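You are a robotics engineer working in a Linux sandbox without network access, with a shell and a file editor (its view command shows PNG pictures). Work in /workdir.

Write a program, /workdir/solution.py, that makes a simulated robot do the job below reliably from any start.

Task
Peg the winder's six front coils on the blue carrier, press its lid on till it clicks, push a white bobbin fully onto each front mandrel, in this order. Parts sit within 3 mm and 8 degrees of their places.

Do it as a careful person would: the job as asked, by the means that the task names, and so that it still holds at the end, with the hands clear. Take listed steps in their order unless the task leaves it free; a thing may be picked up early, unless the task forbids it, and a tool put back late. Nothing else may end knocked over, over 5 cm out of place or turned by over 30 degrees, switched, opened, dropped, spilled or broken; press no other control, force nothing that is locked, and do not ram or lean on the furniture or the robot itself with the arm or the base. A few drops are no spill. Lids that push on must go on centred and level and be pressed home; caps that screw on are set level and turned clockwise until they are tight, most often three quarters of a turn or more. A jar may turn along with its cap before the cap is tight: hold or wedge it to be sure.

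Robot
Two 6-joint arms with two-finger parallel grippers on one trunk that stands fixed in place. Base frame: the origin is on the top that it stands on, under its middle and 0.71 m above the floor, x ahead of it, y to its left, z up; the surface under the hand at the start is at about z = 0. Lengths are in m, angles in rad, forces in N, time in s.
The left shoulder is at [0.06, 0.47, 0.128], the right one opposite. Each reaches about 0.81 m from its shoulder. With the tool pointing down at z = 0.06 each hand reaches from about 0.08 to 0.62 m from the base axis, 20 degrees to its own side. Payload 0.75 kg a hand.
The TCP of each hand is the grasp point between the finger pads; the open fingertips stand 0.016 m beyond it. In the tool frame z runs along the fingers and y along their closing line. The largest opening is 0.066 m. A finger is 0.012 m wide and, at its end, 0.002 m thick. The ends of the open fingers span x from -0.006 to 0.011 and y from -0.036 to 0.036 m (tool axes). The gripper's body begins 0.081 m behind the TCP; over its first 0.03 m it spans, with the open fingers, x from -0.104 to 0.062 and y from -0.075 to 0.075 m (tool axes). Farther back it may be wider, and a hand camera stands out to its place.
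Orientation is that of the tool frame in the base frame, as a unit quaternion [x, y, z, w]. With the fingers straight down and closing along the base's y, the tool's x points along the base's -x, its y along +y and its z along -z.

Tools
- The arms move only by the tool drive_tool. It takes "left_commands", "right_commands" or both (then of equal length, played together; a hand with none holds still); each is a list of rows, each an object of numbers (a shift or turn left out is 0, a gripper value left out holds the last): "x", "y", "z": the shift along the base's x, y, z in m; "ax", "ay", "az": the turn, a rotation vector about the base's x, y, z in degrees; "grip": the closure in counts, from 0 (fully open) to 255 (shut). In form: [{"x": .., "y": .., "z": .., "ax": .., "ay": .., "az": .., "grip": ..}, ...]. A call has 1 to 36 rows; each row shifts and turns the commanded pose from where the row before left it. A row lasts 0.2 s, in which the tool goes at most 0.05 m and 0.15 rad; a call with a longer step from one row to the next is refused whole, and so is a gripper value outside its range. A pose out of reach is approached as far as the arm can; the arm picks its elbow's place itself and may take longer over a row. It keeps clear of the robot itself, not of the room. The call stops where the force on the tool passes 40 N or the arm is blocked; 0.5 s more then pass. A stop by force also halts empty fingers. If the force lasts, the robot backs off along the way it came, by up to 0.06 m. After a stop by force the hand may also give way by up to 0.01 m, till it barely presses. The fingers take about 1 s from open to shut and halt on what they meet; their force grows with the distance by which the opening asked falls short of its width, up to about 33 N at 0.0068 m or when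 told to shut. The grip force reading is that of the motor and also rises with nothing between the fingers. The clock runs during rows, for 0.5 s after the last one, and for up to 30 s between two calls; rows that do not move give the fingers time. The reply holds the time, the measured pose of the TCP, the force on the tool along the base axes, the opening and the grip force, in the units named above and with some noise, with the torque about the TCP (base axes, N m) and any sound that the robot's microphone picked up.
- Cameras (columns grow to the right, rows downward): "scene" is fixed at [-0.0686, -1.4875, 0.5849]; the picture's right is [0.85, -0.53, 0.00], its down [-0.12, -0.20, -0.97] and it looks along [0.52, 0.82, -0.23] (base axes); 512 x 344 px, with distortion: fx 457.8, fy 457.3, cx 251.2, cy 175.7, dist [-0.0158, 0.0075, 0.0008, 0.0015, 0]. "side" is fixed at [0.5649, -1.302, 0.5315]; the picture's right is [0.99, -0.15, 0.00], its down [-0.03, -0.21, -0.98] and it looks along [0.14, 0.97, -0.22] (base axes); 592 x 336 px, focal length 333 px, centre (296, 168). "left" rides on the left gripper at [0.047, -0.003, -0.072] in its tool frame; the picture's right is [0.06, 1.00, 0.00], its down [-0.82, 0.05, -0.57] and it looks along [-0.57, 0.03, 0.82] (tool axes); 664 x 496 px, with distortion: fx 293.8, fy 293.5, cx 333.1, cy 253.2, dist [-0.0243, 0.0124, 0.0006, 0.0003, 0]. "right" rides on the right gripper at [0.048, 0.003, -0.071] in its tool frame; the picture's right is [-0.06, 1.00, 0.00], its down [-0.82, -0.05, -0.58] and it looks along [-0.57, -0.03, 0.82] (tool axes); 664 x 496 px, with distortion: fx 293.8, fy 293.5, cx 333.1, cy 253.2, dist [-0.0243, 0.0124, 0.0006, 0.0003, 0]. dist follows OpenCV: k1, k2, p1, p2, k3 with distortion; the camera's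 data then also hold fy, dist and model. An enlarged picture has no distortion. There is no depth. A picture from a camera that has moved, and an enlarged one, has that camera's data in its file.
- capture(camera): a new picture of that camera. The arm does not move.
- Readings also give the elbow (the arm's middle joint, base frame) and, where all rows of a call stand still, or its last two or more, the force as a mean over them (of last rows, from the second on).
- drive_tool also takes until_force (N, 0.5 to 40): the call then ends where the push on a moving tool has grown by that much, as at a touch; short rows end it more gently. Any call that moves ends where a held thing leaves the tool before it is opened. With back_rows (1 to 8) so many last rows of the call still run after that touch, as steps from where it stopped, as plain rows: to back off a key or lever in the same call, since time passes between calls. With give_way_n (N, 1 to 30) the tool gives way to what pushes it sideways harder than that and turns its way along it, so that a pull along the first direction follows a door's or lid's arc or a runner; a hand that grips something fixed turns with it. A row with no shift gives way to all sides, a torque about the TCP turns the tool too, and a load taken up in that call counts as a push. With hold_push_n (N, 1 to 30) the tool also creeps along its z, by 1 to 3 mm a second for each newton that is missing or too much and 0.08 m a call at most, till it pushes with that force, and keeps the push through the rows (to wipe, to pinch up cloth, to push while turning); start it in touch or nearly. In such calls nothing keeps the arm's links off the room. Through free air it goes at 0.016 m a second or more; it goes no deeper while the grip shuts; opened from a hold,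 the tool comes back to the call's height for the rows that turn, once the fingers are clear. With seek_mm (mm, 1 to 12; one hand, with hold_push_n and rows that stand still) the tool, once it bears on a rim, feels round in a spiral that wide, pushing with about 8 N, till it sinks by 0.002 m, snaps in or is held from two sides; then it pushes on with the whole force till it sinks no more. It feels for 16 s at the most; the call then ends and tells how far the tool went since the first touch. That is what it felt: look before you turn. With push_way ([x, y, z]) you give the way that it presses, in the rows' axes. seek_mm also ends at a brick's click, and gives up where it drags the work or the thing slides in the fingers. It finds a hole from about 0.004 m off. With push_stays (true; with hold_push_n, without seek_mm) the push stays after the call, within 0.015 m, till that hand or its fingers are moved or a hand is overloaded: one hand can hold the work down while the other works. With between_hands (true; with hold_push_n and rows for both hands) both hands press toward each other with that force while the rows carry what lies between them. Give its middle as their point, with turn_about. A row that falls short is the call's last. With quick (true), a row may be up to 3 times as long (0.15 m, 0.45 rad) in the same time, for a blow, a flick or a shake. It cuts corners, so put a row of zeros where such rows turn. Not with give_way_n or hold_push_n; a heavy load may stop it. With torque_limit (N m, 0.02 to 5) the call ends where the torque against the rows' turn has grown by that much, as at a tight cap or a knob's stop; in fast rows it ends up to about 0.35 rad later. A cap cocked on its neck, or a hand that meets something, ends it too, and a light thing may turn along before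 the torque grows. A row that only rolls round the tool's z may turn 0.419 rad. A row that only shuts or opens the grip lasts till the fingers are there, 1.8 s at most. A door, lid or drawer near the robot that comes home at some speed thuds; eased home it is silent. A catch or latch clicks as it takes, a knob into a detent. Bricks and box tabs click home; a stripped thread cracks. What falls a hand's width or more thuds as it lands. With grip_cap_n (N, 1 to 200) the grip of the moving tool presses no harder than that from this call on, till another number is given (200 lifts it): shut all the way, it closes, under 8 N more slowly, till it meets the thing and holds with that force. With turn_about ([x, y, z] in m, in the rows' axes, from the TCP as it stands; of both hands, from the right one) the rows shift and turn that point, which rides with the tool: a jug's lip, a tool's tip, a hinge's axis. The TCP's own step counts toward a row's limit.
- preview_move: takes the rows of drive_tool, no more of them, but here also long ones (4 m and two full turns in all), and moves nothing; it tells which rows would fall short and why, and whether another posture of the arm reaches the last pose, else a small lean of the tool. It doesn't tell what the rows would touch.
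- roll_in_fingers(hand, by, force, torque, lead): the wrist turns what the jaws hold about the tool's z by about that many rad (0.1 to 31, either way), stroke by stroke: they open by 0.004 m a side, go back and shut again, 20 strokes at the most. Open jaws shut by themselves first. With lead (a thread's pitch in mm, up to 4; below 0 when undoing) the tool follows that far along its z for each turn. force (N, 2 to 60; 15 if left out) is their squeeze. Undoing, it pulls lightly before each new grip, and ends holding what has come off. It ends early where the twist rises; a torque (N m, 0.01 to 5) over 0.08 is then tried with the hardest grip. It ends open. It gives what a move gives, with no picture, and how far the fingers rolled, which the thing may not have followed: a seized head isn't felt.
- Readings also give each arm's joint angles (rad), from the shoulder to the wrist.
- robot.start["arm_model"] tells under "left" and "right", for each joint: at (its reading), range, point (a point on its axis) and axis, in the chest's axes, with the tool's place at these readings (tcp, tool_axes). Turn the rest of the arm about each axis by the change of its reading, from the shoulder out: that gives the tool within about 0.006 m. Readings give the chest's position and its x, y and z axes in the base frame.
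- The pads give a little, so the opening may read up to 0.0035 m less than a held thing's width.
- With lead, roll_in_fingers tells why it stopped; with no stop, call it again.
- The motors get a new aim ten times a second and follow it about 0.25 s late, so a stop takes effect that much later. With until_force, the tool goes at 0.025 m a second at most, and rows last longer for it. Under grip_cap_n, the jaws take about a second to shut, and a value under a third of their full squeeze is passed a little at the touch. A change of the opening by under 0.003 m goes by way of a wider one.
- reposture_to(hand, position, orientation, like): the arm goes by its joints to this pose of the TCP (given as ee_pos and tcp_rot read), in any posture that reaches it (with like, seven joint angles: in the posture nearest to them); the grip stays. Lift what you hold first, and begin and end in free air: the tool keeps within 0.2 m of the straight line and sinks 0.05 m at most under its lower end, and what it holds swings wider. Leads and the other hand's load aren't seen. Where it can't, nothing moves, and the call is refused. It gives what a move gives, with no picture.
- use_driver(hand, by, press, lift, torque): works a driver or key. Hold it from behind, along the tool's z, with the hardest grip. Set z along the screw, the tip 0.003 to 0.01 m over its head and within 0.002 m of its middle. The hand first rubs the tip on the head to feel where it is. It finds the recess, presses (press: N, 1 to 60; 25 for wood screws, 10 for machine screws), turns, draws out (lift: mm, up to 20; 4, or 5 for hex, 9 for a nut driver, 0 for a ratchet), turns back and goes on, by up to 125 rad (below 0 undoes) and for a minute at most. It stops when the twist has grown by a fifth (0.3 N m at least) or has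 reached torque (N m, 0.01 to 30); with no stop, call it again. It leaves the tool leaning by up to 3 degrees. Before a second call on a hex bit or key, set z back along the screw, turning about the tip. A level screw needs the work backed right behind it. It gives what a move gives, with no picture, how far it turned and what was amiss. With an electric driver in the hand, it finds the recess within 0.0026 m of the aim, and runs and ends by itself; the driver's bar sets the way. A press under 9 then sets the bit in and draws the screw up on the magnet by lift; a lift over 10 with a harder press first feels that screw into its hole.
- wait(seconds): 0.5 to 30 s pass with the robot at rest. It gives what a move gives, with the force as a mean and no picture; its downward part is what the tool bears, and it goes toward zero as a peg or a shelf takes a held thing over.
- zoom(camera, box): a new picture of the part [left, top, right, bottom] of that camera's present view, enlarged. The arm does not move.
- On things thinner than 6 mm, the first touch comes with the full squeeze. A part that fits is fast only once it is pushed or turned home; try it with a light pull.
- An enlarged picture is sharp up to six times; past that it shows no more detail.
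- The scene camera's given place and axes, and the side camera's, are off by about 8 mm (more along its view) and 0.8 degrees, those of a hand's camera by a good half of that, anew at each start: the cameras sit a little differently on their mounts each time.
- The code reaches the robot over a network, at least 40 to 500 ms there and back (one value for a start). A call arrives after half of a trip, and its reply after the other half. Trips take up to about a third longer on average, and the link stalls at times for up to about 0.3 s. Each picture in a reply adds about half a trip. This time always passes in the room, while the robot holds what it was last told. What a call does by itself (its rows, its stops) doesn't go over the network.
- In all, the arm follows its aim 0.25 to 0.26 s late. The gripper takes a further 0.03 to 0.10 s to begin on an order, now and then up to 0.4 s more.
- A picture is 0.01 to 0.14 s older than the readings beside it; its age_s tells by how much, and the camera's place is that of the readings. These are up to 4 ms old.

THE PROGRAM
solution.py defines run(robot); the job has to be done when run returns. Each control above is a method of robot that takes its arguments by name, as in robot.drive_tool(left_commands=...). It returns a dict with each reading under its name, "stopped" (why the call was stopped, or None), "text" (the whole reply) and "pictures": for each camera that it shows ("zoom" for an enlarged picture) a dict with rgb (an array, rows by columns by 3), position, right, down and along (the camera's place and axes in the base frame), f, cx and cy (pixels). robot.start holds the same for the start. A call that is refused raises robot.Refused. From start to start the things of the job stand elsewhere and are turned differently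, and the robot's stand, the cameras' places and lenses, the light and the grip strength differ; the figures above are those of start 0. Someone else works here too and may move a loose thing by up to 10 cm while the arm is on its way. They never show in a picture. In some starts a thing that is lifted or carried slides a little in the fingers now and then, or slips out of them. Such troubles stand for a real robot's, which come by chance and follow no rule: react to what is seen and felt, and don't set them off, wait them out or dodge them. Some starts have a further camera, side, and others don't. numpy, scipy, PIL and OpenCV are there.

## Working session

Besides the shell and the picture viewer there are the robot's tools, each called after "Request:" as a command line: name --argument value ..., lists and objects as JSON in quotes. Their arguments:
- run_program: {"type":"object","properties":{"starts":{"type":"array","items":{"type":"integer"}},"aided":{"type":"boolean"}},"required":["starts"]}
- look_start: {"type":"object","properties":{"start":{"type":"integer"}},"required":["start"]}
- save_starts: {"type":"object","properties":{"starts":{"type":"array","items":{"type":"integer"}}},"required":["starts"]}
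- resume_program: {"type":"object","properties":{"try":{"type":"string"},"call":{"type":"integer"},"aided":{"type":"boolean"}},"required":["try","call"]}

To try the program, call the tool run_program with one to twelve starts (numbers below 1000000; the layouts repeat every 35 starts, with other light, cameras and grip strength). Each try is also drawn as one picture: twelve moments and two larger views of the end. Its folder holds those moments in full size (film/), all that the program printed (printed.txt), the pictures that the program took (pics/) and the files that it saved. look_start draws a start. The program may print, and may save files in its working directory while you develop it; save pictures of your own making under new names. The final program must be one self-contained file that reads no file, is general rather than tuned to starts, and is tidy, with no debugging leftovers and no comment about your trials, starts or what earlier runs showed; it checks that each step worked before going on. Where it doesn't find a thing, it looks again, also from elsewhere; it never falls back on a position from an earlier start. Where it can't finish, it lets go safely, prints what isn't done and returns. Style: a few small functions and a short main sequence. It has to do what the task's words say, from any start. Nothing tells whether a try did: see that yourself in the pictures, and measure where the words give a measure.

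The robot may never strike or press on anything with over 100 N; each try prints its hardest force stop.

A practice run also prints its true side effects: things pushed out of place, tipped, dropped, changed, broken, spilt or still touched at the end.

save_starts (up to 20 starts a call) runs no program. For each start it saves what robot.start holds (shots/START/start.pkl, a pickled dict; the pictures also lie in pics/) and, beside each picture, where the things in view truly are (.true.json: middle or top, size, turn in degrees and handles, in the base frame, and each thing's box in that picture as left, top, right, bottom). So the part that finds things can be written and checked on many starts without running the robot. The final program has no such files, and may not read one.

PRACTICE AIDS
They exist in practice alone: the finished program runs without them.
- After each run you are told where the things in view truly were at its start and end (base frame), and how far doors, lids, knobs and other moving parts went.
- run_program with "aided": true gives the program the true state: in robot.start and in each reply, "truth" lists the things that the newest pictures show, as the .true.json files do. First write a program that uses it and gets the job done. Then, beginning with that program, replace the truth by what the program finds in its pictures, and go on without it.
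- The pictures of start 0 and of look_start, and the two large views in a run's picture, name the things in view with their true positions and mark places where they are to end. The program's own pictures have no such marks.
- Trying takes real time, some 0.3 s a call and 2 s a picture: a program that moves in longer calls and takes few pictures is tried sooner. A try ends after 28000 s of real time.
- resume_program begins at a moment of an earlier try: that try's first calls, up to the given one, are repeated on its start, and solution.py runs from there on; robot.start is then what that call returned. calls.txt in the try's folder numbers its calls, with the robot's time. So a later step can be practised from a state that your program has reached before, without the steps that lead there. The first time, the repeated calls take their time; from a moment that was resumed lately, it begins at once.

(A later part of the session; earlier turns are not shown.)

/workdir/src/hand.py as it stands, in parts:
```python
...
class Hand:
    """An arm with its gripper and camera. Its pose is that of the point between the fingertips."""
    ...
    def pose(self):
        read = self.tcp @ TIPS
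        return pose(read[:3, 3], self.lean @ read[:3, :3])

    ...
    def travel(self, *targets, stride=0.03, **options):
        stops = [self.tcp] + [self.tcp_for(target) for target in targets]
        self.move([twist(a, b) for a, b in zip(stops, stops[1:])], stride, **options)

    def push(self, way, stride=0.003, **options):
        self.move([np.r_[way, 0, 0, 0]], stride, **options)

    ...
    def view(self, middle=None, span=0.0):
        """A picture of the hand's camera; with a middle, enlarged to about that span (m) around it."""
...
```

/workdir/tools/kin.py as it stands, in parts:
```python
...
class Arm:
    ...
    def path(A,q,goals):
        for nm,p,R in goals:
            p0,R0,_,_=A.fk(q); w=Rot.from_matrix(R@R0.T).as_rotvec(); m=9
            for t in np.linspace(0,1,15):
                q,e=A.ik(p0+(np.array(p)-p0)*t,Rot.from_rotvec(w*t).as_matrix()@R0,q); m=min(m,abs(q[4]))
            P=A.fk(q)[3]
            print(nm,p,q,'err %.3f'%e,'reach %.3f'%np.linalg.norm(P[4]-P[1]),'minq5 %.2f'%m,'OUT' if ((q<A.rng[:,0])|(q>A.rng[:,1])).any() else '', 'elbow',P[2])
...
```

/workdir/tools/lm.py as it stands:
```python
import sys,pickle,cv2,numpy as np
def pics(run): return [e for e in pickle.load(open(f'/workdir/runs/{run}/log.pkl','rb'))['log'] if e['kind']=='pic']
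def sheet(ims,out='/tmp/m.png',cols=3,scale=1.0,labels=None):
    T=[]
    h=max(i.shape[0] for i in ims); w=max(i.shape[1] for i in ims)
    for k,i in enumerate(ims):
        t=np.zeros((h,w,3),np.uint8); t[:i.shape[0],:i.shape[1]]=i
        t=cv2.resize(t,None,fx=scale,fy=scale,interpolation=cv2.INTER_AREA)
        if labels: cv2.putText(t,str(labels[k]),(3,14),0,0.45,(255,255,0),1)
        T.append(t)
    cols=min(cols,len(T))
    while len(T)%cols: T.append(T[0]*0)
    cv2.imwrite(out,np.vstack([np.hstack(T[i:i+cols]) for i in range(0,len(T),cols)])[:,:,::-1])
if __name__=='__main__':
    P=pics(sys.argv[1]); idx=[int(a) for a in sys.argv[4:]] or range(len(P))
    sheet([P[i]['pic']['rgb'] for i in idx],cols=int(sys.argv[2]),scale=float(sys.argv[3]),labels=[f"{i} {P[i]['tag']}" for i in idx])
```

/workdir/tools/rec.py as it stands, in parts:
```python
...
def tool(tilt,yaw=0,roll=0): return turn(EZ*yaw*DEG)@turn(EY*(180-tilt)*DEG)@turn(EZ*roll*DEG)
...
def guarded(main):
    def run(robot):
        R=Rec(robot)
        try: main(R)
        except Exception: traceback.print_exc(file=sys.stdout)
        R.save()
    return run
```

View /tmp/b.png

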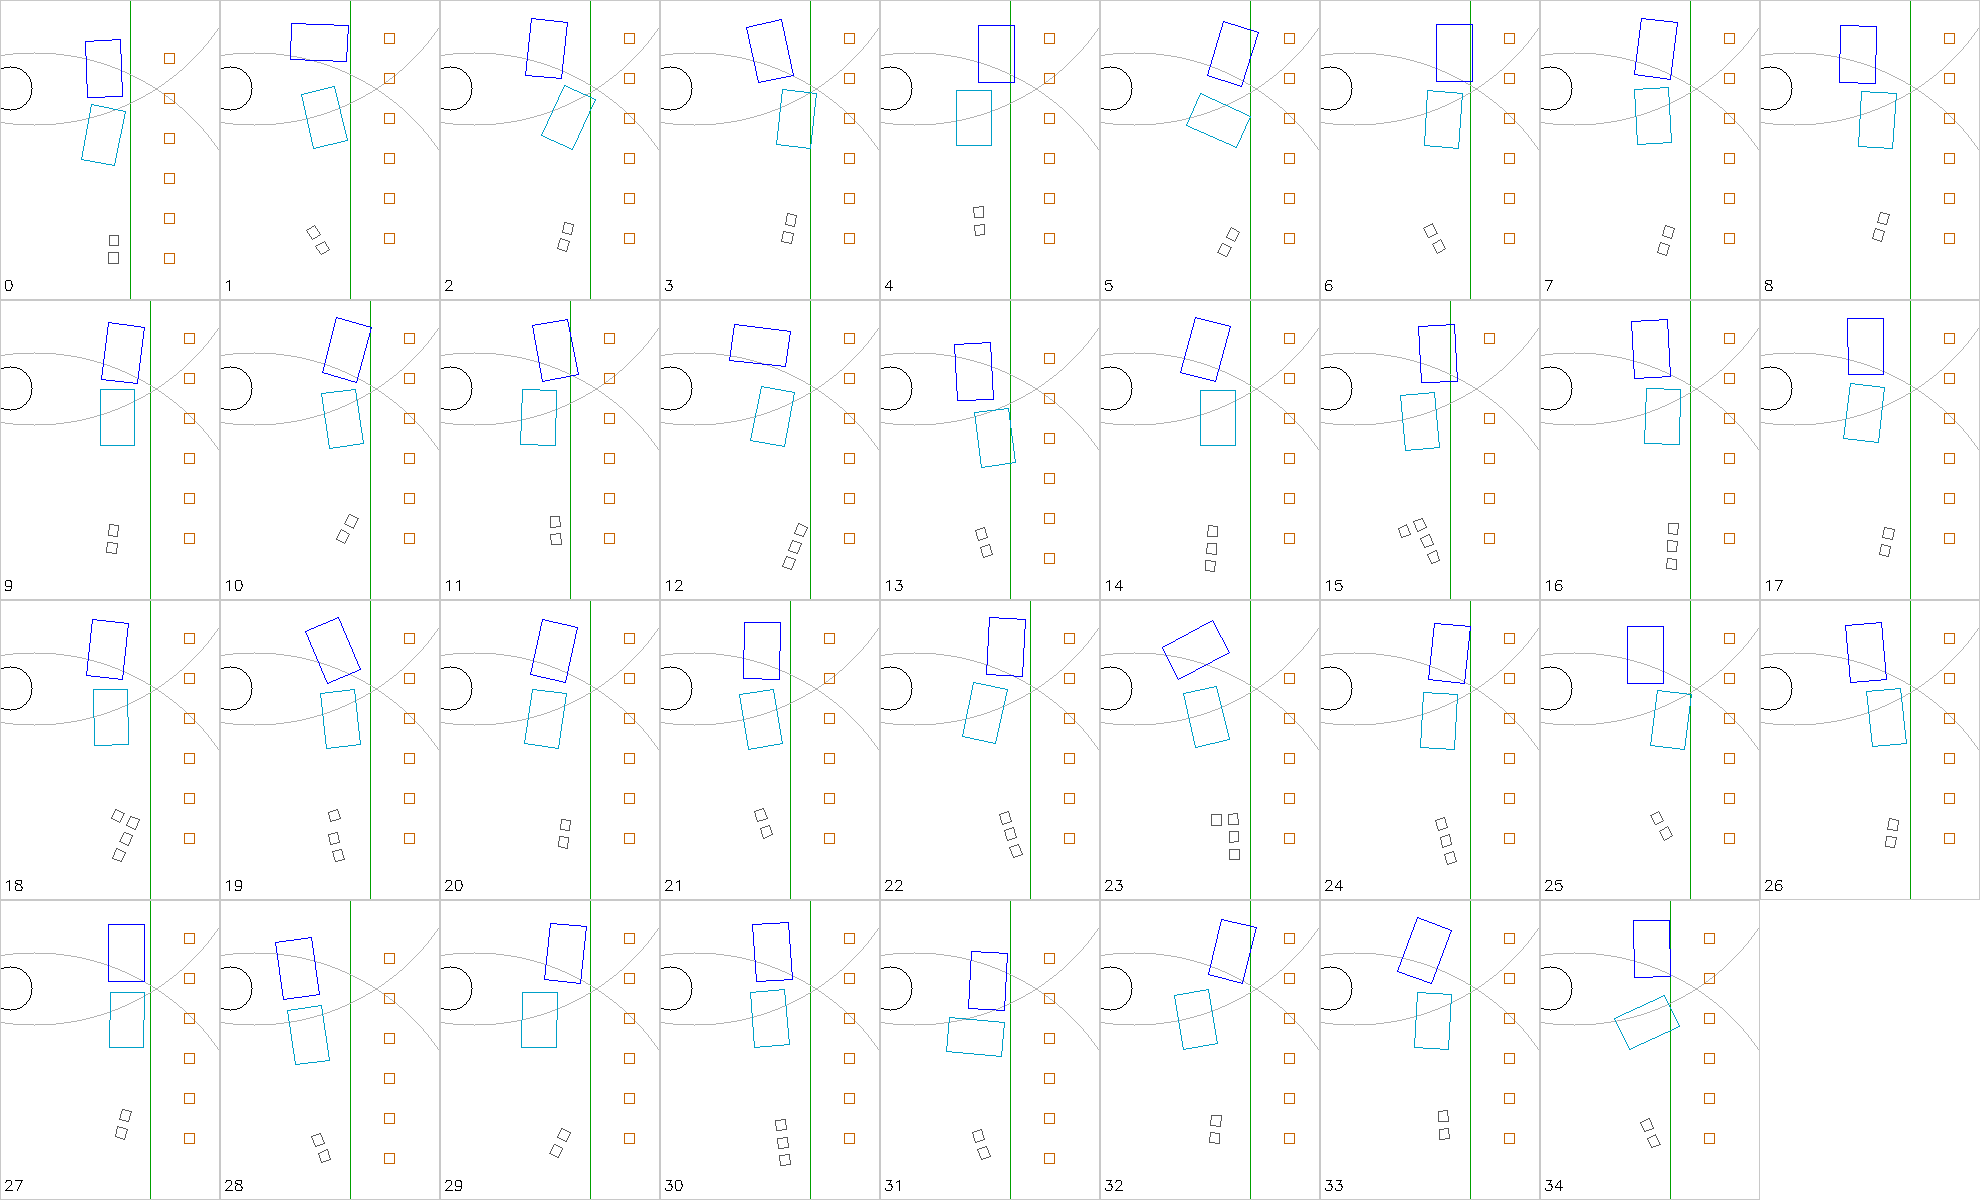

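```bash
cd /workdir
cat > solution.py <<'EOF'
import sys; sys.path.insert(0,'/workdir/tools')
from exp import *
def main(R):
    h=Hand(R,'right'); l=Hand(R,'left'); R.verbose=False
    for hand,y in ((l,.14),(h,-.27)):
        R.tag='table'; hand.travel(pose([.19,y,.28],tool(10))); hand.view()
        R.tag='row'; hand.travel(pose([.27,y,.32],tool(55))); hand.view()
run=guarded(main)
EOF
```

```text
(no output)
```

Request:
run_program --starts '[100,101,102,103,104,106,107,108,109,110,111,112]' --aided true

```text
start 100: the program ran to its end; ended at 12 s after 8 calls; force stops 0; side effects: none; picture: runs/017_start100/film.png
truly, at the start (base frame, m): blue coil carrier middle [0.256, 0.09, 0.013], turned -86.0 degrees; wound coil middle [0.448, 0.124, 0.227], turned -90.0 degrees; wound coil middle [0.448, 0.024, 0.227], turned -90.0 degrees; wound coil middle [0.448, -0.076, 0.227], turned -90.0 degrees; wound coil middle [0.448, -0.176, 0.227], turned -90.0 degrees; wound coil middle [0.448, -0.276, 0.227], turned -90.0 degrees; wound coil middle [0.448, -0.376, 0.227], turned -90.0 degrees; clear carrier lid middle [0.249, -0.077, 0.024], turned -85.0 degrees; wound coil middle [0.685, 0.124, 0.297], turned -90.0 degrees; wound coil middle [0.685, 0.024, 0.297], turned -90.0 degrees; wound coil middle [0.685, -0.076, 0.297], turned -90.0 degrees; wound coil middle [0.685, -0.176, 0.297], turned -90.0 degrees; wound coil middle [0.685, -0.276, 0.297], turned -90.0 degrees; wound coil middle [0.685, -0.376, 0.297], turned -90.0 degrees; white bobbin middle [0.278, -0.343, 0.019], turned -84.0 degrees; white bobbin middle [0.282, -0.387, 0.019], turned -84.0 degrees
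truly, at the end (base frame, m): blue coil carrier middle [0.256, 0.09, 0.013], turned -86.0 degrees; wound coil middle [0.448, 0.124, 0.227], turned -90.0 degrees; wound coil middle [0.448, 0.024, 0.227], turned -90.0 degrees; wound coil middle [0.448, -0.076, 0.227], turned -90.0 degrees; wound coil middle [0.448, -0.176, 0.227], turned -90.0 degrees; wound coil middle [0.448, -0.276, 0.227], turned -90.0 degrees; wound coil middle [0.448, -0.376, 0.227], turned -90.0 degrees; clear carrier lid middle [0.249, -0.077, 0.024], turned -85.0 degrees; wound coil middle [0.685, 0.124, 0.297], turned -90.0 degrees; wound coil middle [0.685, 0.024, 0.297], turned -90.0 degrees; wound coil middle [0.685, -0.076, 0.297], turned -90.0 degrees; wound coil middle [0.685, -0.176, 0.297], turned -90.0 degrees; wound coil middle [0.685, -0.276, 0.297], turned -90.0 degrees; wound coil middle [0.685, -0.376, 0.297], turned -90.0 degrees; white bobbin middle [0.278, -0.343, 0.019], turned -84.0 degrees; white bobbin middle [0.282, -0.387, 0.019], turned -84.0 degrees

start 101: the program ran to its end; ended at 11 s after 8 calls; force stops 0; side effects: none; picture: runs/017_start101/film.png
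truly, at the start (base frame, m): blue coil carrier middle [0.246, 0.018, 0.013], turned -93.0 degrees; wound coil middle [0.398, 0.074, 0.227], turned -90.0 degrees; wound coil middle [0.398, -0.026, 0.227], turned -90.0 degrees; wound coil middle [0.398, -0.126, 0.227], turned -90.0 degrees; wound coil middle [0.398, -0.226, 0.227], turned -90.0 degrees; wound coil middle [0.398, -0.326, 0.227], turned -90.0 degrees; wound coil middle [0.398, -0.426, 0.227], turned -90.0 degrees; clear carrier lid middle [0.213, -0.123, 0.024], turned 175.0 degrees; wound coil middle [0.635, 0.074, 0.297], turned -90.0 degrees; wound coil middle [0.635, -0.026, 0.297], turned -90.0 degrees; wound coil middle [0.635, -0.126, 0.297], turned -90.0 degrees; wound coil middle [0.635, -0.226, 0.297], turned -90.0 degrees; wound coil middle [0.635, -0.326, 0.297], turned -90.0 degrees; wound coil middle [0.635, -0.426, 0.297], turned -90.0 degrees; white bobbin middle [0.221, -0.371, 0.019], turned -72.0 degrees; white bobbin middle [0.235, -0.413, 0.019], turned -72.0 degrees
truly, at the end (base frame, m): blue coil carrier middle [0.246, 0.018, 0.013], turned -93.0 degrees; wound coil middle [0.398, 0.074, 0.227], turned -90.0 degrees; wound coil middle [0.398, -0.026, 0.227], turned -90.0 degrees; wound coil middle [0.398, -0.126, 0.227], turned -90.0 degrees; wound coil middle [0.398, -0.226, 0.227], turned -90.0 degrees; wound coil middle [0.398, -0.326, 0.227], turned -90.0 degrees; wound coil middle [0.398, -0.426, 0.227], turned -90.0 degrees; clear carrier lid middle [0.213, -0.123, 0.024], turned 175.0 degrees; wound coil middle [0.635, 0.074, 0.297], turned -90.0 degrees; wound coil middle [0.635, -0.026, 0.297], turned -90.0 degrees; wound coil middle [0.635, -0.126, 0.297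], turned -90.0 degrees; wound coil middle [0.635, -0.226, 0.297], turned -90.0 degrees; wound coil middle [0.635, -0.326, 0.297], turned -90.0 degrees; wound coil middle [0.635, -0.426, 0.297], turned -90.0 degrees; white bobbin middle [0.221, -0.371, 0.019], turned -72.0 degrees; white bobbin middle [0.235, -0.413, 0.019], turned -72.0 degrees

start 102: the program ran to its end; ended at 9 s after 8 calls; force stops 0; side effects: none; picture: runs/017_start102/film.png
truly, at the start (base frame, m): blue coil carrier middle [0.306, 0.092, 0.013], turned -104.0 degrees; wound coil middle [0.448, 0.124, 0.227], turned -90.0 degrees; wound coil middle [0.448, 0.024, 0.227], turned -90.0 degrees; wound coil middle [0.448, -0.076, 0.227], turned -90.0 degrees; wound coil middle [0.448, -0.176, 0.227], turned -90.0 degrees; wound coil middle [0.448, -0.276, 0.227], turned -90.0 degrees; wound coil middle [0.448, -0.376, 0.227], turned -90.0 degrees; clear carrier lid middle [0.215, -0.079, 0.024], turned -80.0 degrees; wound coil middle [0.685, 0.124, 0.297], turned -90.0 degrees; wound coil middle [0.685, 0.024, 0.297], turned -90.0 degrees; wound coil middle [0.685, -0.076, 0.297], turned -90.0 degrees; wound coil middle [0.685, -0.176, 0.297], turned -90.0 degrees; wound coil middle [0.685, -0.276, 0.297], turned -90.0 degrees; wound coil middle [0.685, -0.376, 0.297], turned -90.0 degrees; white bobbin middle [0.265, -0.332, 0.019], turned -93.0 degrees; white bobbin middle [0.262, -0.375, 0.019], turned -93.0 degrees
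truly, at the end (base frame, m): blue coil carrier middle [0.306, 0.092, 0.013], turned -104.0 degrees; wound coil middle [0.448, 0.124, 0.227], turned -90.0 degrees; wound coil middle [0.448, 0.024, 0.227], turned -90.0 degrees; wound coil middle [0.448, -0.076, 0.227], turned -90.0 degrees; wound coil middle [0.448, -0.176, 0.227], turned -90.0 degrees; wound coil middle [0.448, -0.276, 0.227], turned -90.0 degrees; wound coil middle [0.448, -0.376, 0.227], turned -90.0 degrees; clear carrier lid middle [0.215, -0.079, 0.024], turned -80.0 degrees; wound coil middle [0.685, 0.124, 0.297], turned -90.0 degrees; wound coil middle [0.685, 0.024, 0.297], turned -90.0 degrees; wound coil middle [0.685, -0.076, 0.297], turned -90.0 degrees; wound coil middle [0.685, -0.176, 0.297], turned -90.0 degrees; wound coil middle [0.685, -0.276, 0.297], turned -90.0 degrees; wound coil middle [0.685, -0.376, 0.297], turned -90.0 degrees; white bobbin middle [0.265, -0.332, 0.019], turned -93.0 degrees; white bobbin middle [0.262, -0.375, 0.019], turned -93.0 degrees

start 103: the program ran to its end; ended at 10 s after 8 calls; force stops 0; side effects: none; picture: runs/017_start103/film.png
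truly, at the start (base frame, m): blue coil carrier middle [0.236, 0.093, 0.013], turned -110.0 degrees; wound coil middle [0.448, 0.124, 0.227], turned -90.0 degrees; wound coil middle [0.448, 0.024, 0.227], turned -90.0 degrees; wound coil middle [0.448, -0.076, 0.227], turned -90.0 degrees; wound coil middle [0.448, -0.176, 0.227], turned -90.0 degrees; wound coil middle [0.448, -0.276, 0.227], turned -90.0 degrees; wound coil middle [0.448, -0.376, 0.227], turned -90.0 degrees; clear carrier lid middle [0.258, -0.082, 0.024], turned -93.0 degrees; wound coil middle [0.685, 0.024, 0.297], turned -90.0 degrees; wound coil middle [0.685, -0.076, 0.297], turned -90.0 degrees; wound coil middle [0.685, -0.176, 0.297], turned -90.0 degrees; wound coil middle [0.685, -0.276, 0.297], turned -90.0 degrees; wound coil middle [0.685, -0.376, 0.297], turned -90.0 degrees; white bobbin middle [0.283, -0.321, 0.019], turned -87.0 degrees; white bobbin middle [0.286, -0.365, 0.019], turned -87.0 degrees; white bobbin middle [0.288, -0.409, 0.019], turned -87.0 degrees
truly, at the end (base frame, m): blue coil carrier middle [0.236, 0.093, 0.013], turned -110.0 degrees; wound coil middle [0.448, 0.124, 0.227], turned -90.0 degrees; wound coil middle [0.448, 0.024, 0.227], turned -90.0 degrees; wound coil middle [0.448, -0.076, 0.227], turned -90.0 degrees; wound coil middle [0.448, -0.176, 0.227], turned -90.0 degrees; wound coil middle [0.448, -0.276, 0.227], turned -90.0 degrees; wound coil middle [0.448, -0.376, 0.227], turned -90.0 degrees; clear carrier lid middle [0.258, -0.082, 0.024], turned -93.0 degrees; wound coil middle [0.685, 0.124, 0.297], turned -90.0 degrees; wound coil middle [0.685, 0.024, 0.297], turned -90.0 degrees; wound coil middle [0.685, -0.076, 0.297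], turned -90.0 degrees; wound coil middle [0.685, -0.176, 0.297], turned -90.0 degrees; wound coil middle [0.685, -0.276, 0.297], turned -90.0 degrees; wound coil middle [0.685, -0.376, 0.297], turned -90.0 degrees; white bobbin middle [0.283, -0.321, 0.019], turned -87.0 degrees; white bobbin middle [0.286, -0.365, 0.019], turned -87.0 degrees

start 104: the program ran to its end; ended at 11 s after 8 calls; force stops 0; side effects: none; picture: runs/017_start104/film.png
truly, at the start (base frame, m): blue coil carrier middle [0.255, 0.098, 0.013], turned -89.0 degrees; wound coil middle [0.398, 0.124, 0.227], turned -90.0 degrees; wound coil middle [0.398, 0.024, 0.227], turned -90.0 degrees; wound coil middle [0.398, -0.076, 0.227], turned -90.0 degrees; wound coil middle [0.398, -0.176, 0.227], turned -90.0 degrees; wound coil middle [0.398, -0.276, 0.227], turned -90.0 degrees; wound coil middle [0.398, -0.376, 0.227], turned -90.0 degrees; clear carrier lid middle [0.243, -0.086, 0.024], turned -155.0 degrees; wound coil middle [0.635, 0.124, 0.297], turned -90.0 degrees; wound coil middle [0.635, 0.024, 0.297], turned -90.0 degrees; wound coil middle [0.635, -0.076, 0.297], turned -90.0 degrees; wound coil middle [0.635, -0.176, 0.297], turned -90.0 degrees; wound coil middle [0.635, -0.276, 0.297], turned -90.0 degrees; wound coil middle [0.635, -0.376, 0.297], turned -90.0 degrees; white bobbin middle [0.242, -0.343, 0.019], turned -67.0 degrees; white bobbin middle [0.259, -0.383, 0.019], turned -67.0 degrees
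truly, at the end (base frame, m): blue coil carrier middle [0.255, 0.098, 0.013], turned -89.0 degrees; wound coil middle [0.398, 0.124, 0.227], turned -90.0 degrees; wound coil middle [0.398, 0.024, 0.227], turned -90.0 degrees; wound coil middle [0.398, -0.076, 0.227], turned -90.0 degrees; wound coil middle [0.398, -0.176, 0.227], turned -90.0 degrees; wound coil middle [0.398, -0.276, 0.227], turned -90.0 degrees; wound coil middle [0.398, -0.376, 0.227], turned -90.0 degrees; clear carrier lid middle [0.243, -0.086, 0.024], turned -155.0 degrees; wound coil middle [0.635, 0.124, 0.297], turned -90.0 degrees; wound coil middle [0.635, 0.024, 0.297], turned -90.0 degrees; wound coil middle [0.635, -0.076, 0.297], turned -90.0 degrees; wound coil middle [0.635, -0.176, 0.297], turned -90.0 degrees; wound coil middle [0.635, -0.276, 0.297], turned -90.0 degrees; wound coil middle [0.635, -0.376, 0.297], turned -90.0 degrees; white bobbin middle [0.242, -0.343, 0.019], turned -67.0 degrees; white bobbin middle [0.259, -0.383, 0.019], turned -67.0 degrees

start 106: the program ran to its end; ended at 11 s after 8 calls; force stops 0; side effects: none; picture: runs/017_start106/film.png
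truly, at the start (base frame, m): blue coil carrier middle [0.223, 0.114, 0.013], turned -2.0 degrees; wound coil middle [0.398, 0.124, 0.227], turned -90.0 degrees; wound coil middle [0.398, 0.024, 0.227], turned -90.0 degrees; wound coil middle [0.398, -0.076, 0.227], turned -90.0 degrees; wound coil middle [0.398, -0.176, 0.227], turned -90.0 degrees; wound coil middle [0.398, -0.276, 0.227], turned -90.0 degrees; wound coil middle [0.398, -0.376, 0.227], turned -90.0 degrees; clear carrier lid middle [0.236, -0.074, 0.024], turned -77.0 degrees; wound coil middle [0.635, 0.124, 0.297], turned -90.0 degrees; wound coil middle [0.635, 0.024, 0.297], turned -90.0 degrees; wound coil middle [0.635, -0.076, 0.297], turned -90.0 degrees; wound coil middle [0.635, -0.176, 0.297], turned -90.0 degrees; wound coil middle [0.635, -0.276, 0.297], turned -90.0 degrees; wound coil middle [0.635, -0.376, 0.297], turned -90.0 degrees; white bobbin middle [0.209, -0.362, 0.019], turned -58.0 degrees; white bobbin middle [0.232, -0.4, 0.019], turned -58.0 degrees
truly, at the end (base frame, m): blue coil carrier middle [0.223, 0.114, 0.013], turned -2.0 degrees; wound coil middle [0.398, 0.124, 0.227], turned -90.0 degrees; wound coil middle [0.398, 0.024, 0.227], turned -90.0 degrees; wound coil middle [0.398, -0.076, 0.227], turned -90.0 degrees; wound coil middle [0.398, -0.176, 0.227], turned -90.0 degrees; wound coil middle [0.398, -0.276, 0.227], turned -90.0 degrees; wound coil middle [0.398, -0.376, 0.227], turned -90.0 degrees; clear carrier lid middle [0.236, -0.074, 0.024], turned -77.0 degrees; wound coil middle [0.635, 0.124, 0.297], turned -90.0 degrees; wound coil middle [0.635, 0.024, 0.297], turned -90.0 degrees; wound coil middle [0.635, -0.076, 0.297], turned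 -90.0 degrees; wound coil middle [0.635, -0.176, 0.297], turned -90.0 degrees; wound coil middle [0.635, -0.276, 0.297], turned -90.0 degrees; wound coil middle [0.635, -0.376, 0.297], turned -90.0 degrees; white bobbin middle [0.209, -0.362, 0.019], turned -58.0 degrees; white bobbin middle [0.232, -0.4, 0.019], turned -58.0 degrees

start 107: the program ran to its end; ended at 11 s after 8 calls; force stops 0; side effects: none; picture: runs/017_start107/film.png
truly, at the start (base frame, m): blue coil carrier middle [0.241, 0.098, 0.013], turned -96.0 degrees; wound coil middle [0.448, 0.124, 0.227], turned -90.0 degrees; wound coil middle [0.448, 0.024, 0.227], turned -90.0 degrees; wound coil middle [0.448, -0.076, 0.227], turned -90.0 degrees; wound coil middle [0.448, -0.176, 0.227], turned -90.0 degrees; wound coil middle [0.448, -0.276, 0.227], turned -90.0 degrees; wound coil middle [0.448, -0.376, 0.227], turned -90.0 degrees; clear carrier lid middle [0.296, -0.074, 0.024], turned -115.0 degrees; wound coil middle [0.685, -0.076, 0.297], turned -90.0 degrees; wound coil middle [0.685, -0.176, 0.297], turned -90.0 degrees; wound coil middle [0.685, -0.276, 0.297], turned -90.0 degrees; wound coil middle [0.685, -0.376, 0.297], turned -90.0 degrees; white bobbin middle [0.295, -0.351, 0.019], turned -105.0 degrees; white bobbin middle [0.284, -0.393, 0.019], turned -105.0 degrees; white bobbin middle [0.272, -0.436, 0.019], turned -105.0 degrees; white bobbin middle [0.254, -0.34, 0.019], turned -105.0 degrees
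truly, at the end (base frame, m): blue coil carrier middle [0.241, 0.098, 0.013], turned -96.0 degrees; wound coil middle [0.448, 0.124, 0.227], turned -90.0 degrees; wound coil middle [0.448, 0.024, 0.227], turned -90.0 degrees; wound coil middle [0.448, -0.076, 0.227], turned -90.0 degrees; wound coil middle [0.448, -0.176, 0.227], turned -90.0 degrees; wound coil middle [0.448, -0.276, 0.227], turned -90.0 degrees; wound coil middle [0.448, -0.376, 0.227], turned -90.0 degrees; clear carrier lid middle [0.296, -0.074, 0.024], turned -115.0 degrees; wound coil middle [0.685, 0.024, 0.297], turned -90.0 degrees; wound coil middle [0.685, -0.076, 0.297], turned -90.0 degrees; wound coil middle [0.685, -0.176, 0.297], turned -90.0 degrees; wound coil middle [0.685, -0.276, 0.297], turned -90.0 degrees; wound coil middle [0.685, -0.376, 0.297], turned -90.0 degrees; white bobbin middle [0.295, -0.351, 0.019], turned -105.0 degrees; white bobbin middle [0.284, -0.393, 0.019], turned -105.0 degrees; white bobbin middle [0.272, -0.436, 0.019], turned -105.0 degrees

start 108: the program ran to its end; ended at 10 s after 8 calls; force stops 0; side effects: none; picture: runs/017_start108/film.png
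truly, at the start (base frame, m): blue coil carrier middle [0.25, 0.092, 0.013], turned -78.0 degrees; wound coil middle [0.448, 0.124, 0.227], turned -90.0 degrees; wound coil middle [0.448, 0.024, 0.227], turned -90.0 degrees; wound coil middle [0.448, -0.076, 0.227], turned -90.0 degrees; wound coil middle [0.448, -0.176, 0.227], turned -90.0 degrees; wound coil middle [0.448, -0.276, 0.227], turned -90.0 degrees; wound coil middle [0.448, -0.376, 0.227], turned -90.0 degrees; clear carrier lid middle [0.316, -0.077, 0.024], turned -96.0 degrees; wound coil middle [0.685, 0.124, 0.297], turned -90.0 degrees; wound coil middle [0.685, 0.024, 0.297], turned -90.0 degrees; wound coil middle [0.685, -0.076, 0.297], turned -90.0 degrees; wound coil middle [0.685, -0.176, 0.297], turned -90.0 degrees; wound coil middle [0.685, -0.276, 0.297], turned -90.0 degrees; wound coil middle [0.685, -0.376, 0.297], turned -90.0 degrees; white bobbin middle [0.302, -0.33, 0.019], turned -101.0 degrees; white bobbin middle [0.294, -0.374, 0.019], turned -101.0 degrees
truly, at the end (base frame, m): blue coil carrier middle [0.25, 0.092, 0.013], turned -78.0 degrees; wound coil middle [0.448, 0.124, 0.227], turned -90.0 degrees; wound coil middle [0.448, 0.024, 0.227], turned -90.0 degrees; wound coil middle [0.448, -0.076, 0.227], turned -90.0 degrees; wound coil middle [0.448, -0.176, 0.227], turned -90.0 degrees; wound coil middle [0.448, -0.276, 0.227], turned -90.0 degrees; wound coil middle [0.448, -0.376, 0.227], turned -90.0 degrees; clear carrier lid middle [0.316, -0.077, 0.024], turned -96.0 degrees; wound coil middle [0.685, 0.124, 0.297], turned -90.0 degrees; wound coil middle [0.685, 0.024, 0.297], turned -90.0 degrees; wound coil middle [0.685, -0.076, 0.297], turned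 -90.0 degrees; wound coil middle [0.685, -0.176, 0.297], turned -90.0 degrees; wound coil middle [0.685, -0.276, 0.297], turned -90.0 degrees; wound coil middle [0.685, -0.376, 0.297], turned -90.0 degrees; white bobbin middle [0.302, -0.33, 0.019], turned -101.0 degrees; white bobbin middle [0.294, -0.374, 0.019], turned -101.0 degrees

start 109: the program ran to its end; ended at 12 s after 8 calls; force stops 0; side effects: none; picture: runs/017_start109/film.png
truly, at the start (base frame, m): blue coil carrier middle [0.266, 0.086, 0.013], turned -90.0 degrees; wound coil middle [0.398, 0.124, 0.227], turned -90.0 degrees; wound coil middle [0.398, 0.024, 0.227], turned -90.0 degrees; wound coil middle [0.398, -0.076, 0.227], turned -90.0 degrees; wound coil middle [0.398, -0.176, 0.227], turned -90.0 degrees; wound coil middle [0.398, -0.276, 0.227], turned -90.0 degrees; wound coil middle [0.398, -0.376, 0.227], turned -90.0 degrees; clear carrier lid middle [0.21, -0.075, 0.024], turned -90.0 degrees; wound coil middle [0.635, 0.024, 0.297], turned -90.0 degrees; wound coil middle [0.635, -0.076, 0.297], turned -90.0 degrees; wound coil middle [0.635, -0.176, 0.297], turned -90.0 degrees; wound coil middle [0.635, -0.276, 0.297], turned -90.0 degrees; wound coil middle [0.635, -0.376, 0.297], turned -90.0 degrees; white bobbin middle [0.222, -0.311, 0.019], turned -87.0 degrees; white bobbin middle [0.225, -0.355, 0.019], turned -87.0 degrees; white bobbin middle [0.227, -0.399, 0.019], turned -87.0 degrees
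truly, at the end (base frame, m): blue coil carrier middle [0.266, 0.086, 0.013], turned -90.0 degrees; wound coil middle [0.398, 0.124, 0.227], turned -90.0 degrees; wound coil middle [0.398, 0.024, 0.227], turned -90.0 degrees; wound coil middle [0.398, -0.076, 0.227], turned -90.0 degrees; wound coil middle [0.398, -0.176, 0.227], turned -90.0 degrees; wound coil middle [0.398, -0.276, 0.227], turned -90.0 degrees; wound coil middle [0.398, -0.376, 0.227], turned -90.0 degrees; clear carrier lid middle [0.21, -0.075, 0.024], turned -90.0 degrees; wound coil middle [0.635, 0.124, 0.297], turned -90.0 degrees; wound coil middle [0.635, 0.024, 0.297], turned -90.0 degrees; wound coil middle [0.635, -0.076, 0.297], turned -90.0 degrees; wound coil middle [0.635, -0.176, 0.297], turned -90.0 degrees; wound coil middle [0.635, -0.276, 0.297], turned -90.0 degrees; wound coil middle [0.635, -0.376, 0.297], turned -90.0 degrees; white bobbin middle [0.222, -0.311, 0.019], turned -87.0 degrees; white bobbin middle [0.225, -0.355, 0.019], turned -87.0 degrees

start 110: the program ran to its end; ended at 11 s after 8 calls; force stops 0; side effects: none; picture: runs/017_start110/film.png
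truly, at the start (base frame, m): blue coil carrier middle [0.307, 0.085, 0.013], turned -107.0 degrees; wound coil middle [0.448, 0.124, 0.227], turned -90.0 degrees; wound coil middle [0.448, 0.024, 0.227], turned -90.0 degrees; wound coil middle [0.448, -0.076, 0.227], turned -90.0 degrees; wound coil middle [0.448, -0.176, 0.227], turned -90.0 degrees; wound coil middle [0.448, -0.276, 0.227], turned -90.0 degrees; wound coil middle [0.448, -0.376, 0.227], turned -90.0 degrees; clear carrier lid middle [0.271, -0.082, 0.024], turned -24.0 degrees; wound coil middle [0.685, 0.124, 0.297], turned -90.0 degrees; wound coil middle [0.685, 0.024, 0.297], turned -90.0 degrees; wound coil middle [0.685, -0.076, 0.297], turned -90.0 degrees; wound coil middle [0.685, -0.176, 0.297], turned -90.0 degrees; wound coil middle [0.685, -0.276, 0.297], turned -90.0 degrees; wound coil middle [0.685, -0.376, 0.297], turned -90.0 degrees; white bobbin middle [0.307, -0.367, 0.019], turned -119.0 degrees; white bobbin middle [0.286, -0.405, 0.019], turned -119.0 degrees
truly, at the end (base frame, m): blue coil carrier middle [0.307, 0.085, 0.013], turned -107.0 degrees; wound coil middle [0.448, 0.124, 0.227], turned -90.0 degrees; wound coil middle [0.448, 0.024, 0.227], turned -90.0 degrees; wound coil middle [0.448, -0.076, 0.227], turned -90.0 degrees; wound coil middle [0.448, -0.176, 0.227], turned -90.0 degrees; wound coil middle [0.448, -0.276, 0.227], turned -90.0 degrees; wound coil middle [0.448, -0.376, 0.227], turned -90.0 degrees; clear carrier lid middle [0.271, -0.082, 0.024], turned -24.0 degrees; wound coil middle [0.685, 0.124, 0.297], turned -90.0 degrees; wound coil middle [0.685, 0.024, 0.297], turned -90.0 degrees; wound coil middle [0.685, -0.076, 0.297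], turned -90.0 degrees; wound coil middle [0.685, -0.176, 0.297], turned -90.0 degrees; wound coil middle [0.685, -0.276, 0.297], turned -90.0 degrees; wound coil middle [0.685, -0.376, 0.297], turned -90.0 degrees; white bobbin middle [0.307, -0.367, 0.019], turned -119.0 degrees; white bobbin middle [0.286, -0.405, 0.019], turned -119.0 degrees

start 111: the program ran to its end; ended at 11 s after 8 calls; force stops 0; side effects: none; picture: runs/017_start111/film.png
truly, at the start (base frame, m): blue coil carrier middle [0.311, 0.087, 0.013], turned -90.0 degrees; wound coil middle [0.448, 0.124, 0.227], turned -90.0 degrees; wound coil middle [0.448, 0.024, 0.227], turned -90.0 degrees; wound coil middle [0.448, -0.076, 0.227], turned -90.0 degrees; wound coil middle [0.448, -0.176, 0.227], turned -90.0 degrees; wound coil middle [0.448, -0.276, 0.227], turned -90.0 degrees; wound coil middle [0.448, -0.376, 0.227], turned -90.0 degrees; clear carrier lid middle [0.283, -0.079, 0.024], turned -94.0 degrees; wound coil middle [0.685, 0.124, 0.297], turned -90.0 degrees; wound coil middle [0.685, 0.024, 0.297], turned -90.0 degrees; wound coil middle [0.685, -0.076, 0.297], turned -90.0 degrees; wound coil middle [0.685, -0.176, 0.297], turned -90.0 degrees; wound coil middle [0.685, -0.276, 0.297], turned -90.0 degrees; wound coil middle [0.685, -0.376, 0.297], turned -90.0 degrees; white bobbin middle [0.251, -0.357, 0.019], turned -61.0 degrees; white bobbin middle [0.273, -0.396, 0.019], turned -61.0 degrees
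truly, at the end (base frame, m): blue coil carrier middle [0.311, 0.087, 0.013], turned -90.0 degrees; wound coil middle [0.448, 0.124, 0.227], turned -90.0 degrees; wound coil middle [0.448, 0.024, 0.227], turned -90.0 degrees; wound coil middle [0.448, -0.076, 0.227], turned -90.0 degrees; wound coil middle [0.448, -0.176, 0.227], turned -90.0 degrees; wound coil middle [0.448, -0.276, 0.227], turned -90.0 degrees; wound coil middle [0.448, -0.376, 0.227], turned -90.0 degrees; clear carrier lid middle [0.283, -0.079, 0.024], turned -94.0 degrees; wound coil middle [0.685, 0.124, 0.297], turned -90.0 degrees; wound coil middle [0.685, 0.024, 0.297], turned -90.0 degrees; wound coil middle [0.685, -0.076, 0.297], turned -90.0 degrees; wound coil middle [0.685, -0.176, 0.297], turned -90.0 degrees; wound coil middle [0.685, -0.276, 0.297], turned -90.0 degrees; wound coil middle [0.685, -0.376, 0.297], turned -90.0 degrees; white bobbin middle [0.251, -0.357, 0.019], turned -61.0 degrees; white bobbin middle [0.273, -0.396, 0.019], turned -61.0 degrees

start 112: the program ran to its end; ended at 10 s after 8 calls; force stops 0; side effects: none; picture: runs/017_start112/film.png
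truly, at the start (base frame, m): blue coil carrier middle [0.265, 0.098, 0.013], turned -97.0 degrees; wound coil middle [0.448, 0.124, 0.227], turned -90.0 degrees; wound coil middle [0.448, 0.024, 0.227], turned -90.0 degrees; wound coil middle [0.448, -0.076, 0.227], turned -90.0 degrees; wound coil middle [0.448, -0.176, 0.227], turned -90.0 degrees; wound coil middle [0.448, -0.276, 0.227], turned -90.0 degrees; wound coil middle [0.448, -0.376, 0.227], turned -90.0 degrees; clear carrier lid middle [0.258, -0.07, 0.024], turned -87.0 degrees; wound coil middle [0.685, 0.124, 0.297], turned -90.0 degrees; wound coil middle [0.685, 0.024, 0.297], turned -90.0 degrees; wound coil middle [0.685, -0.076, 0.297], turned -90.0 degrees; wound coil middle [0.685, -0.176, 0.297], turned -90.0 degrees; wound coil middle [0.685, -0.276, 0.297], turned -90.0 degrees; wound coil middle [0.685, -0.376, 0.297], turned -90.0 degrees; white bobbin middle [0.297, -0.361, 0.019], turned -108.0 degrees; white bobbin middle [0.284, -0.403, 0.019], turned -108.0 degrees
truly, at the end (base frame, m): blue coil carrier middle [0.265, 0.098, 0.013], turned -97.0 degrees; wound coil middle [0.448, 0.124, 0.227], turned -90.0 degrees; wound coil middle [0.448, 0.024, 0.227], turned -90.0 degrees; wound coil middle [0.448, -0.076, 0.227], turned -90.0 degrees; wound coil middle [0.448, -0.176, 0.227], turned -90.0 degrees; wound coil middle [0.448, -0.276, 0.227], turned -90.0 degrees; wound coil middle [0.448, -0.376, 0.227], turned -90.0 degrees; clear carrier lid middle [0.258, -0.07, 0.024], turned -87.0 degrees; wound coil middle [0.685, 0.124, 0.297], turned -90.0 degrees; wound coil middle [0.685, 0.024, 0.297], turned -90.0 degrees; wound coil middle [0.685, -0.076, 0.297], turned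 -90.0 degrees; wound coil middle [0.685, -0.176, 0.297], turned -90.0 degrees; wound coil middle [0.685, -0.276, 0.297], turned -90.0 degrees; wound coil middle [0.685, -0.376, 0.297], turned -90.0 degrees; white bobbin middle [0.297, -0.361, 0.019], turned -108.0 degrees; white bobbin middle [0.284, -0.403, 0.019], turned -108.0 degrees
```

```bash
cd /workdir; python3 - <<'EOF'
import sys; sys.path.insert(0,'tools')
from lm import *
ims=[];lab=[]
for s in (100,101,102,104,106,110):
    P=pics(f'017_start{s}'); ims+=[P[0]['pic']['rgb'],P[2]['pic']['rgb']]; lab+=[s,s]
sheet(ims,cols=4,scale=.75,labels=lab)
EOF
```

```text
(no output)
```

View /tmp/m.png

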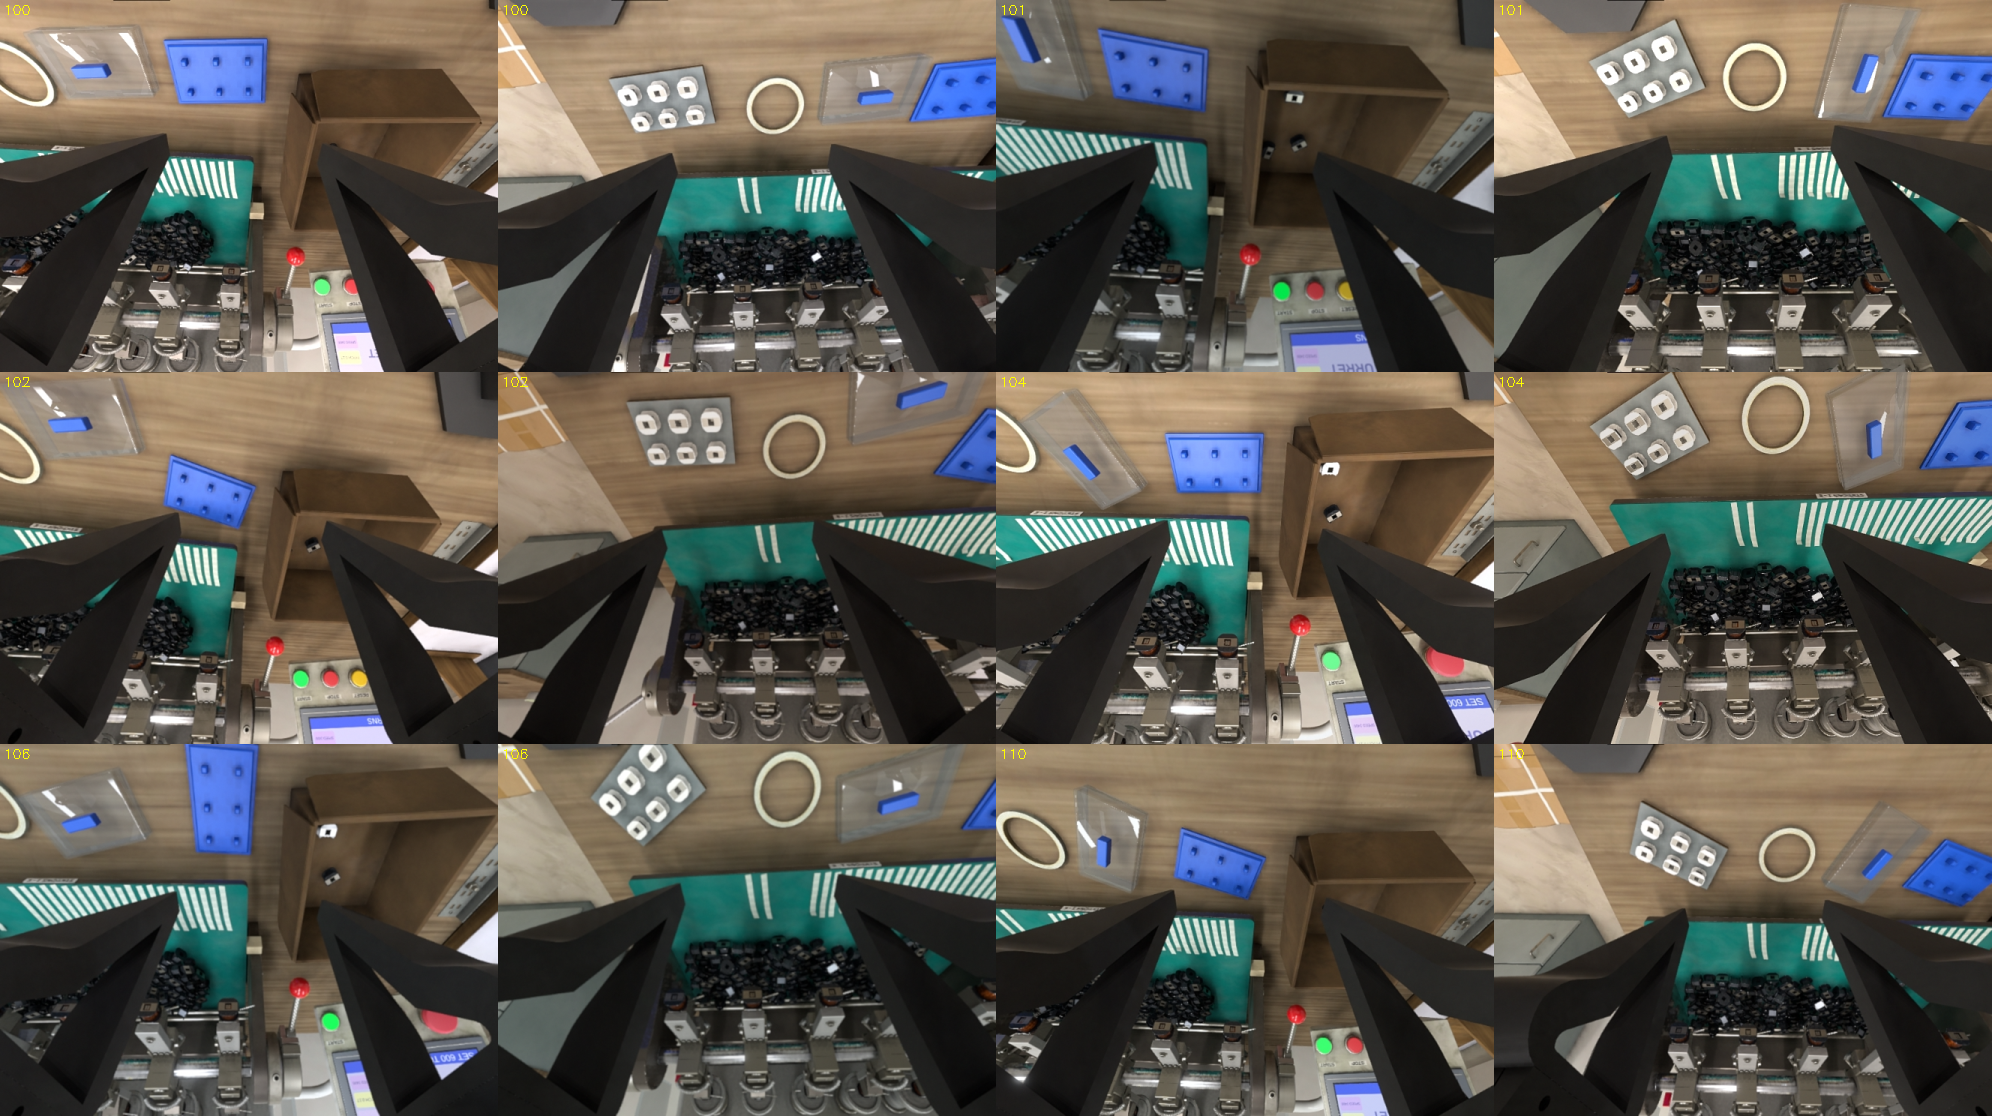

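```bash
cd /workdir; python3 - <<'EOF'
import sys; sys.path.insert(0,'tools')
from lm import *
ims=[];lab=[]
for s in (101,102,110):
    P=pics(f'017_start{s}'); ims+=[P[1]['pic']['rgb'],P[3]['pic']['rgb']]; lab+=[s,s]
sheet(ims,cols=3,scale=.9,labels=lab)
EOF
```

```text
(no output)
```

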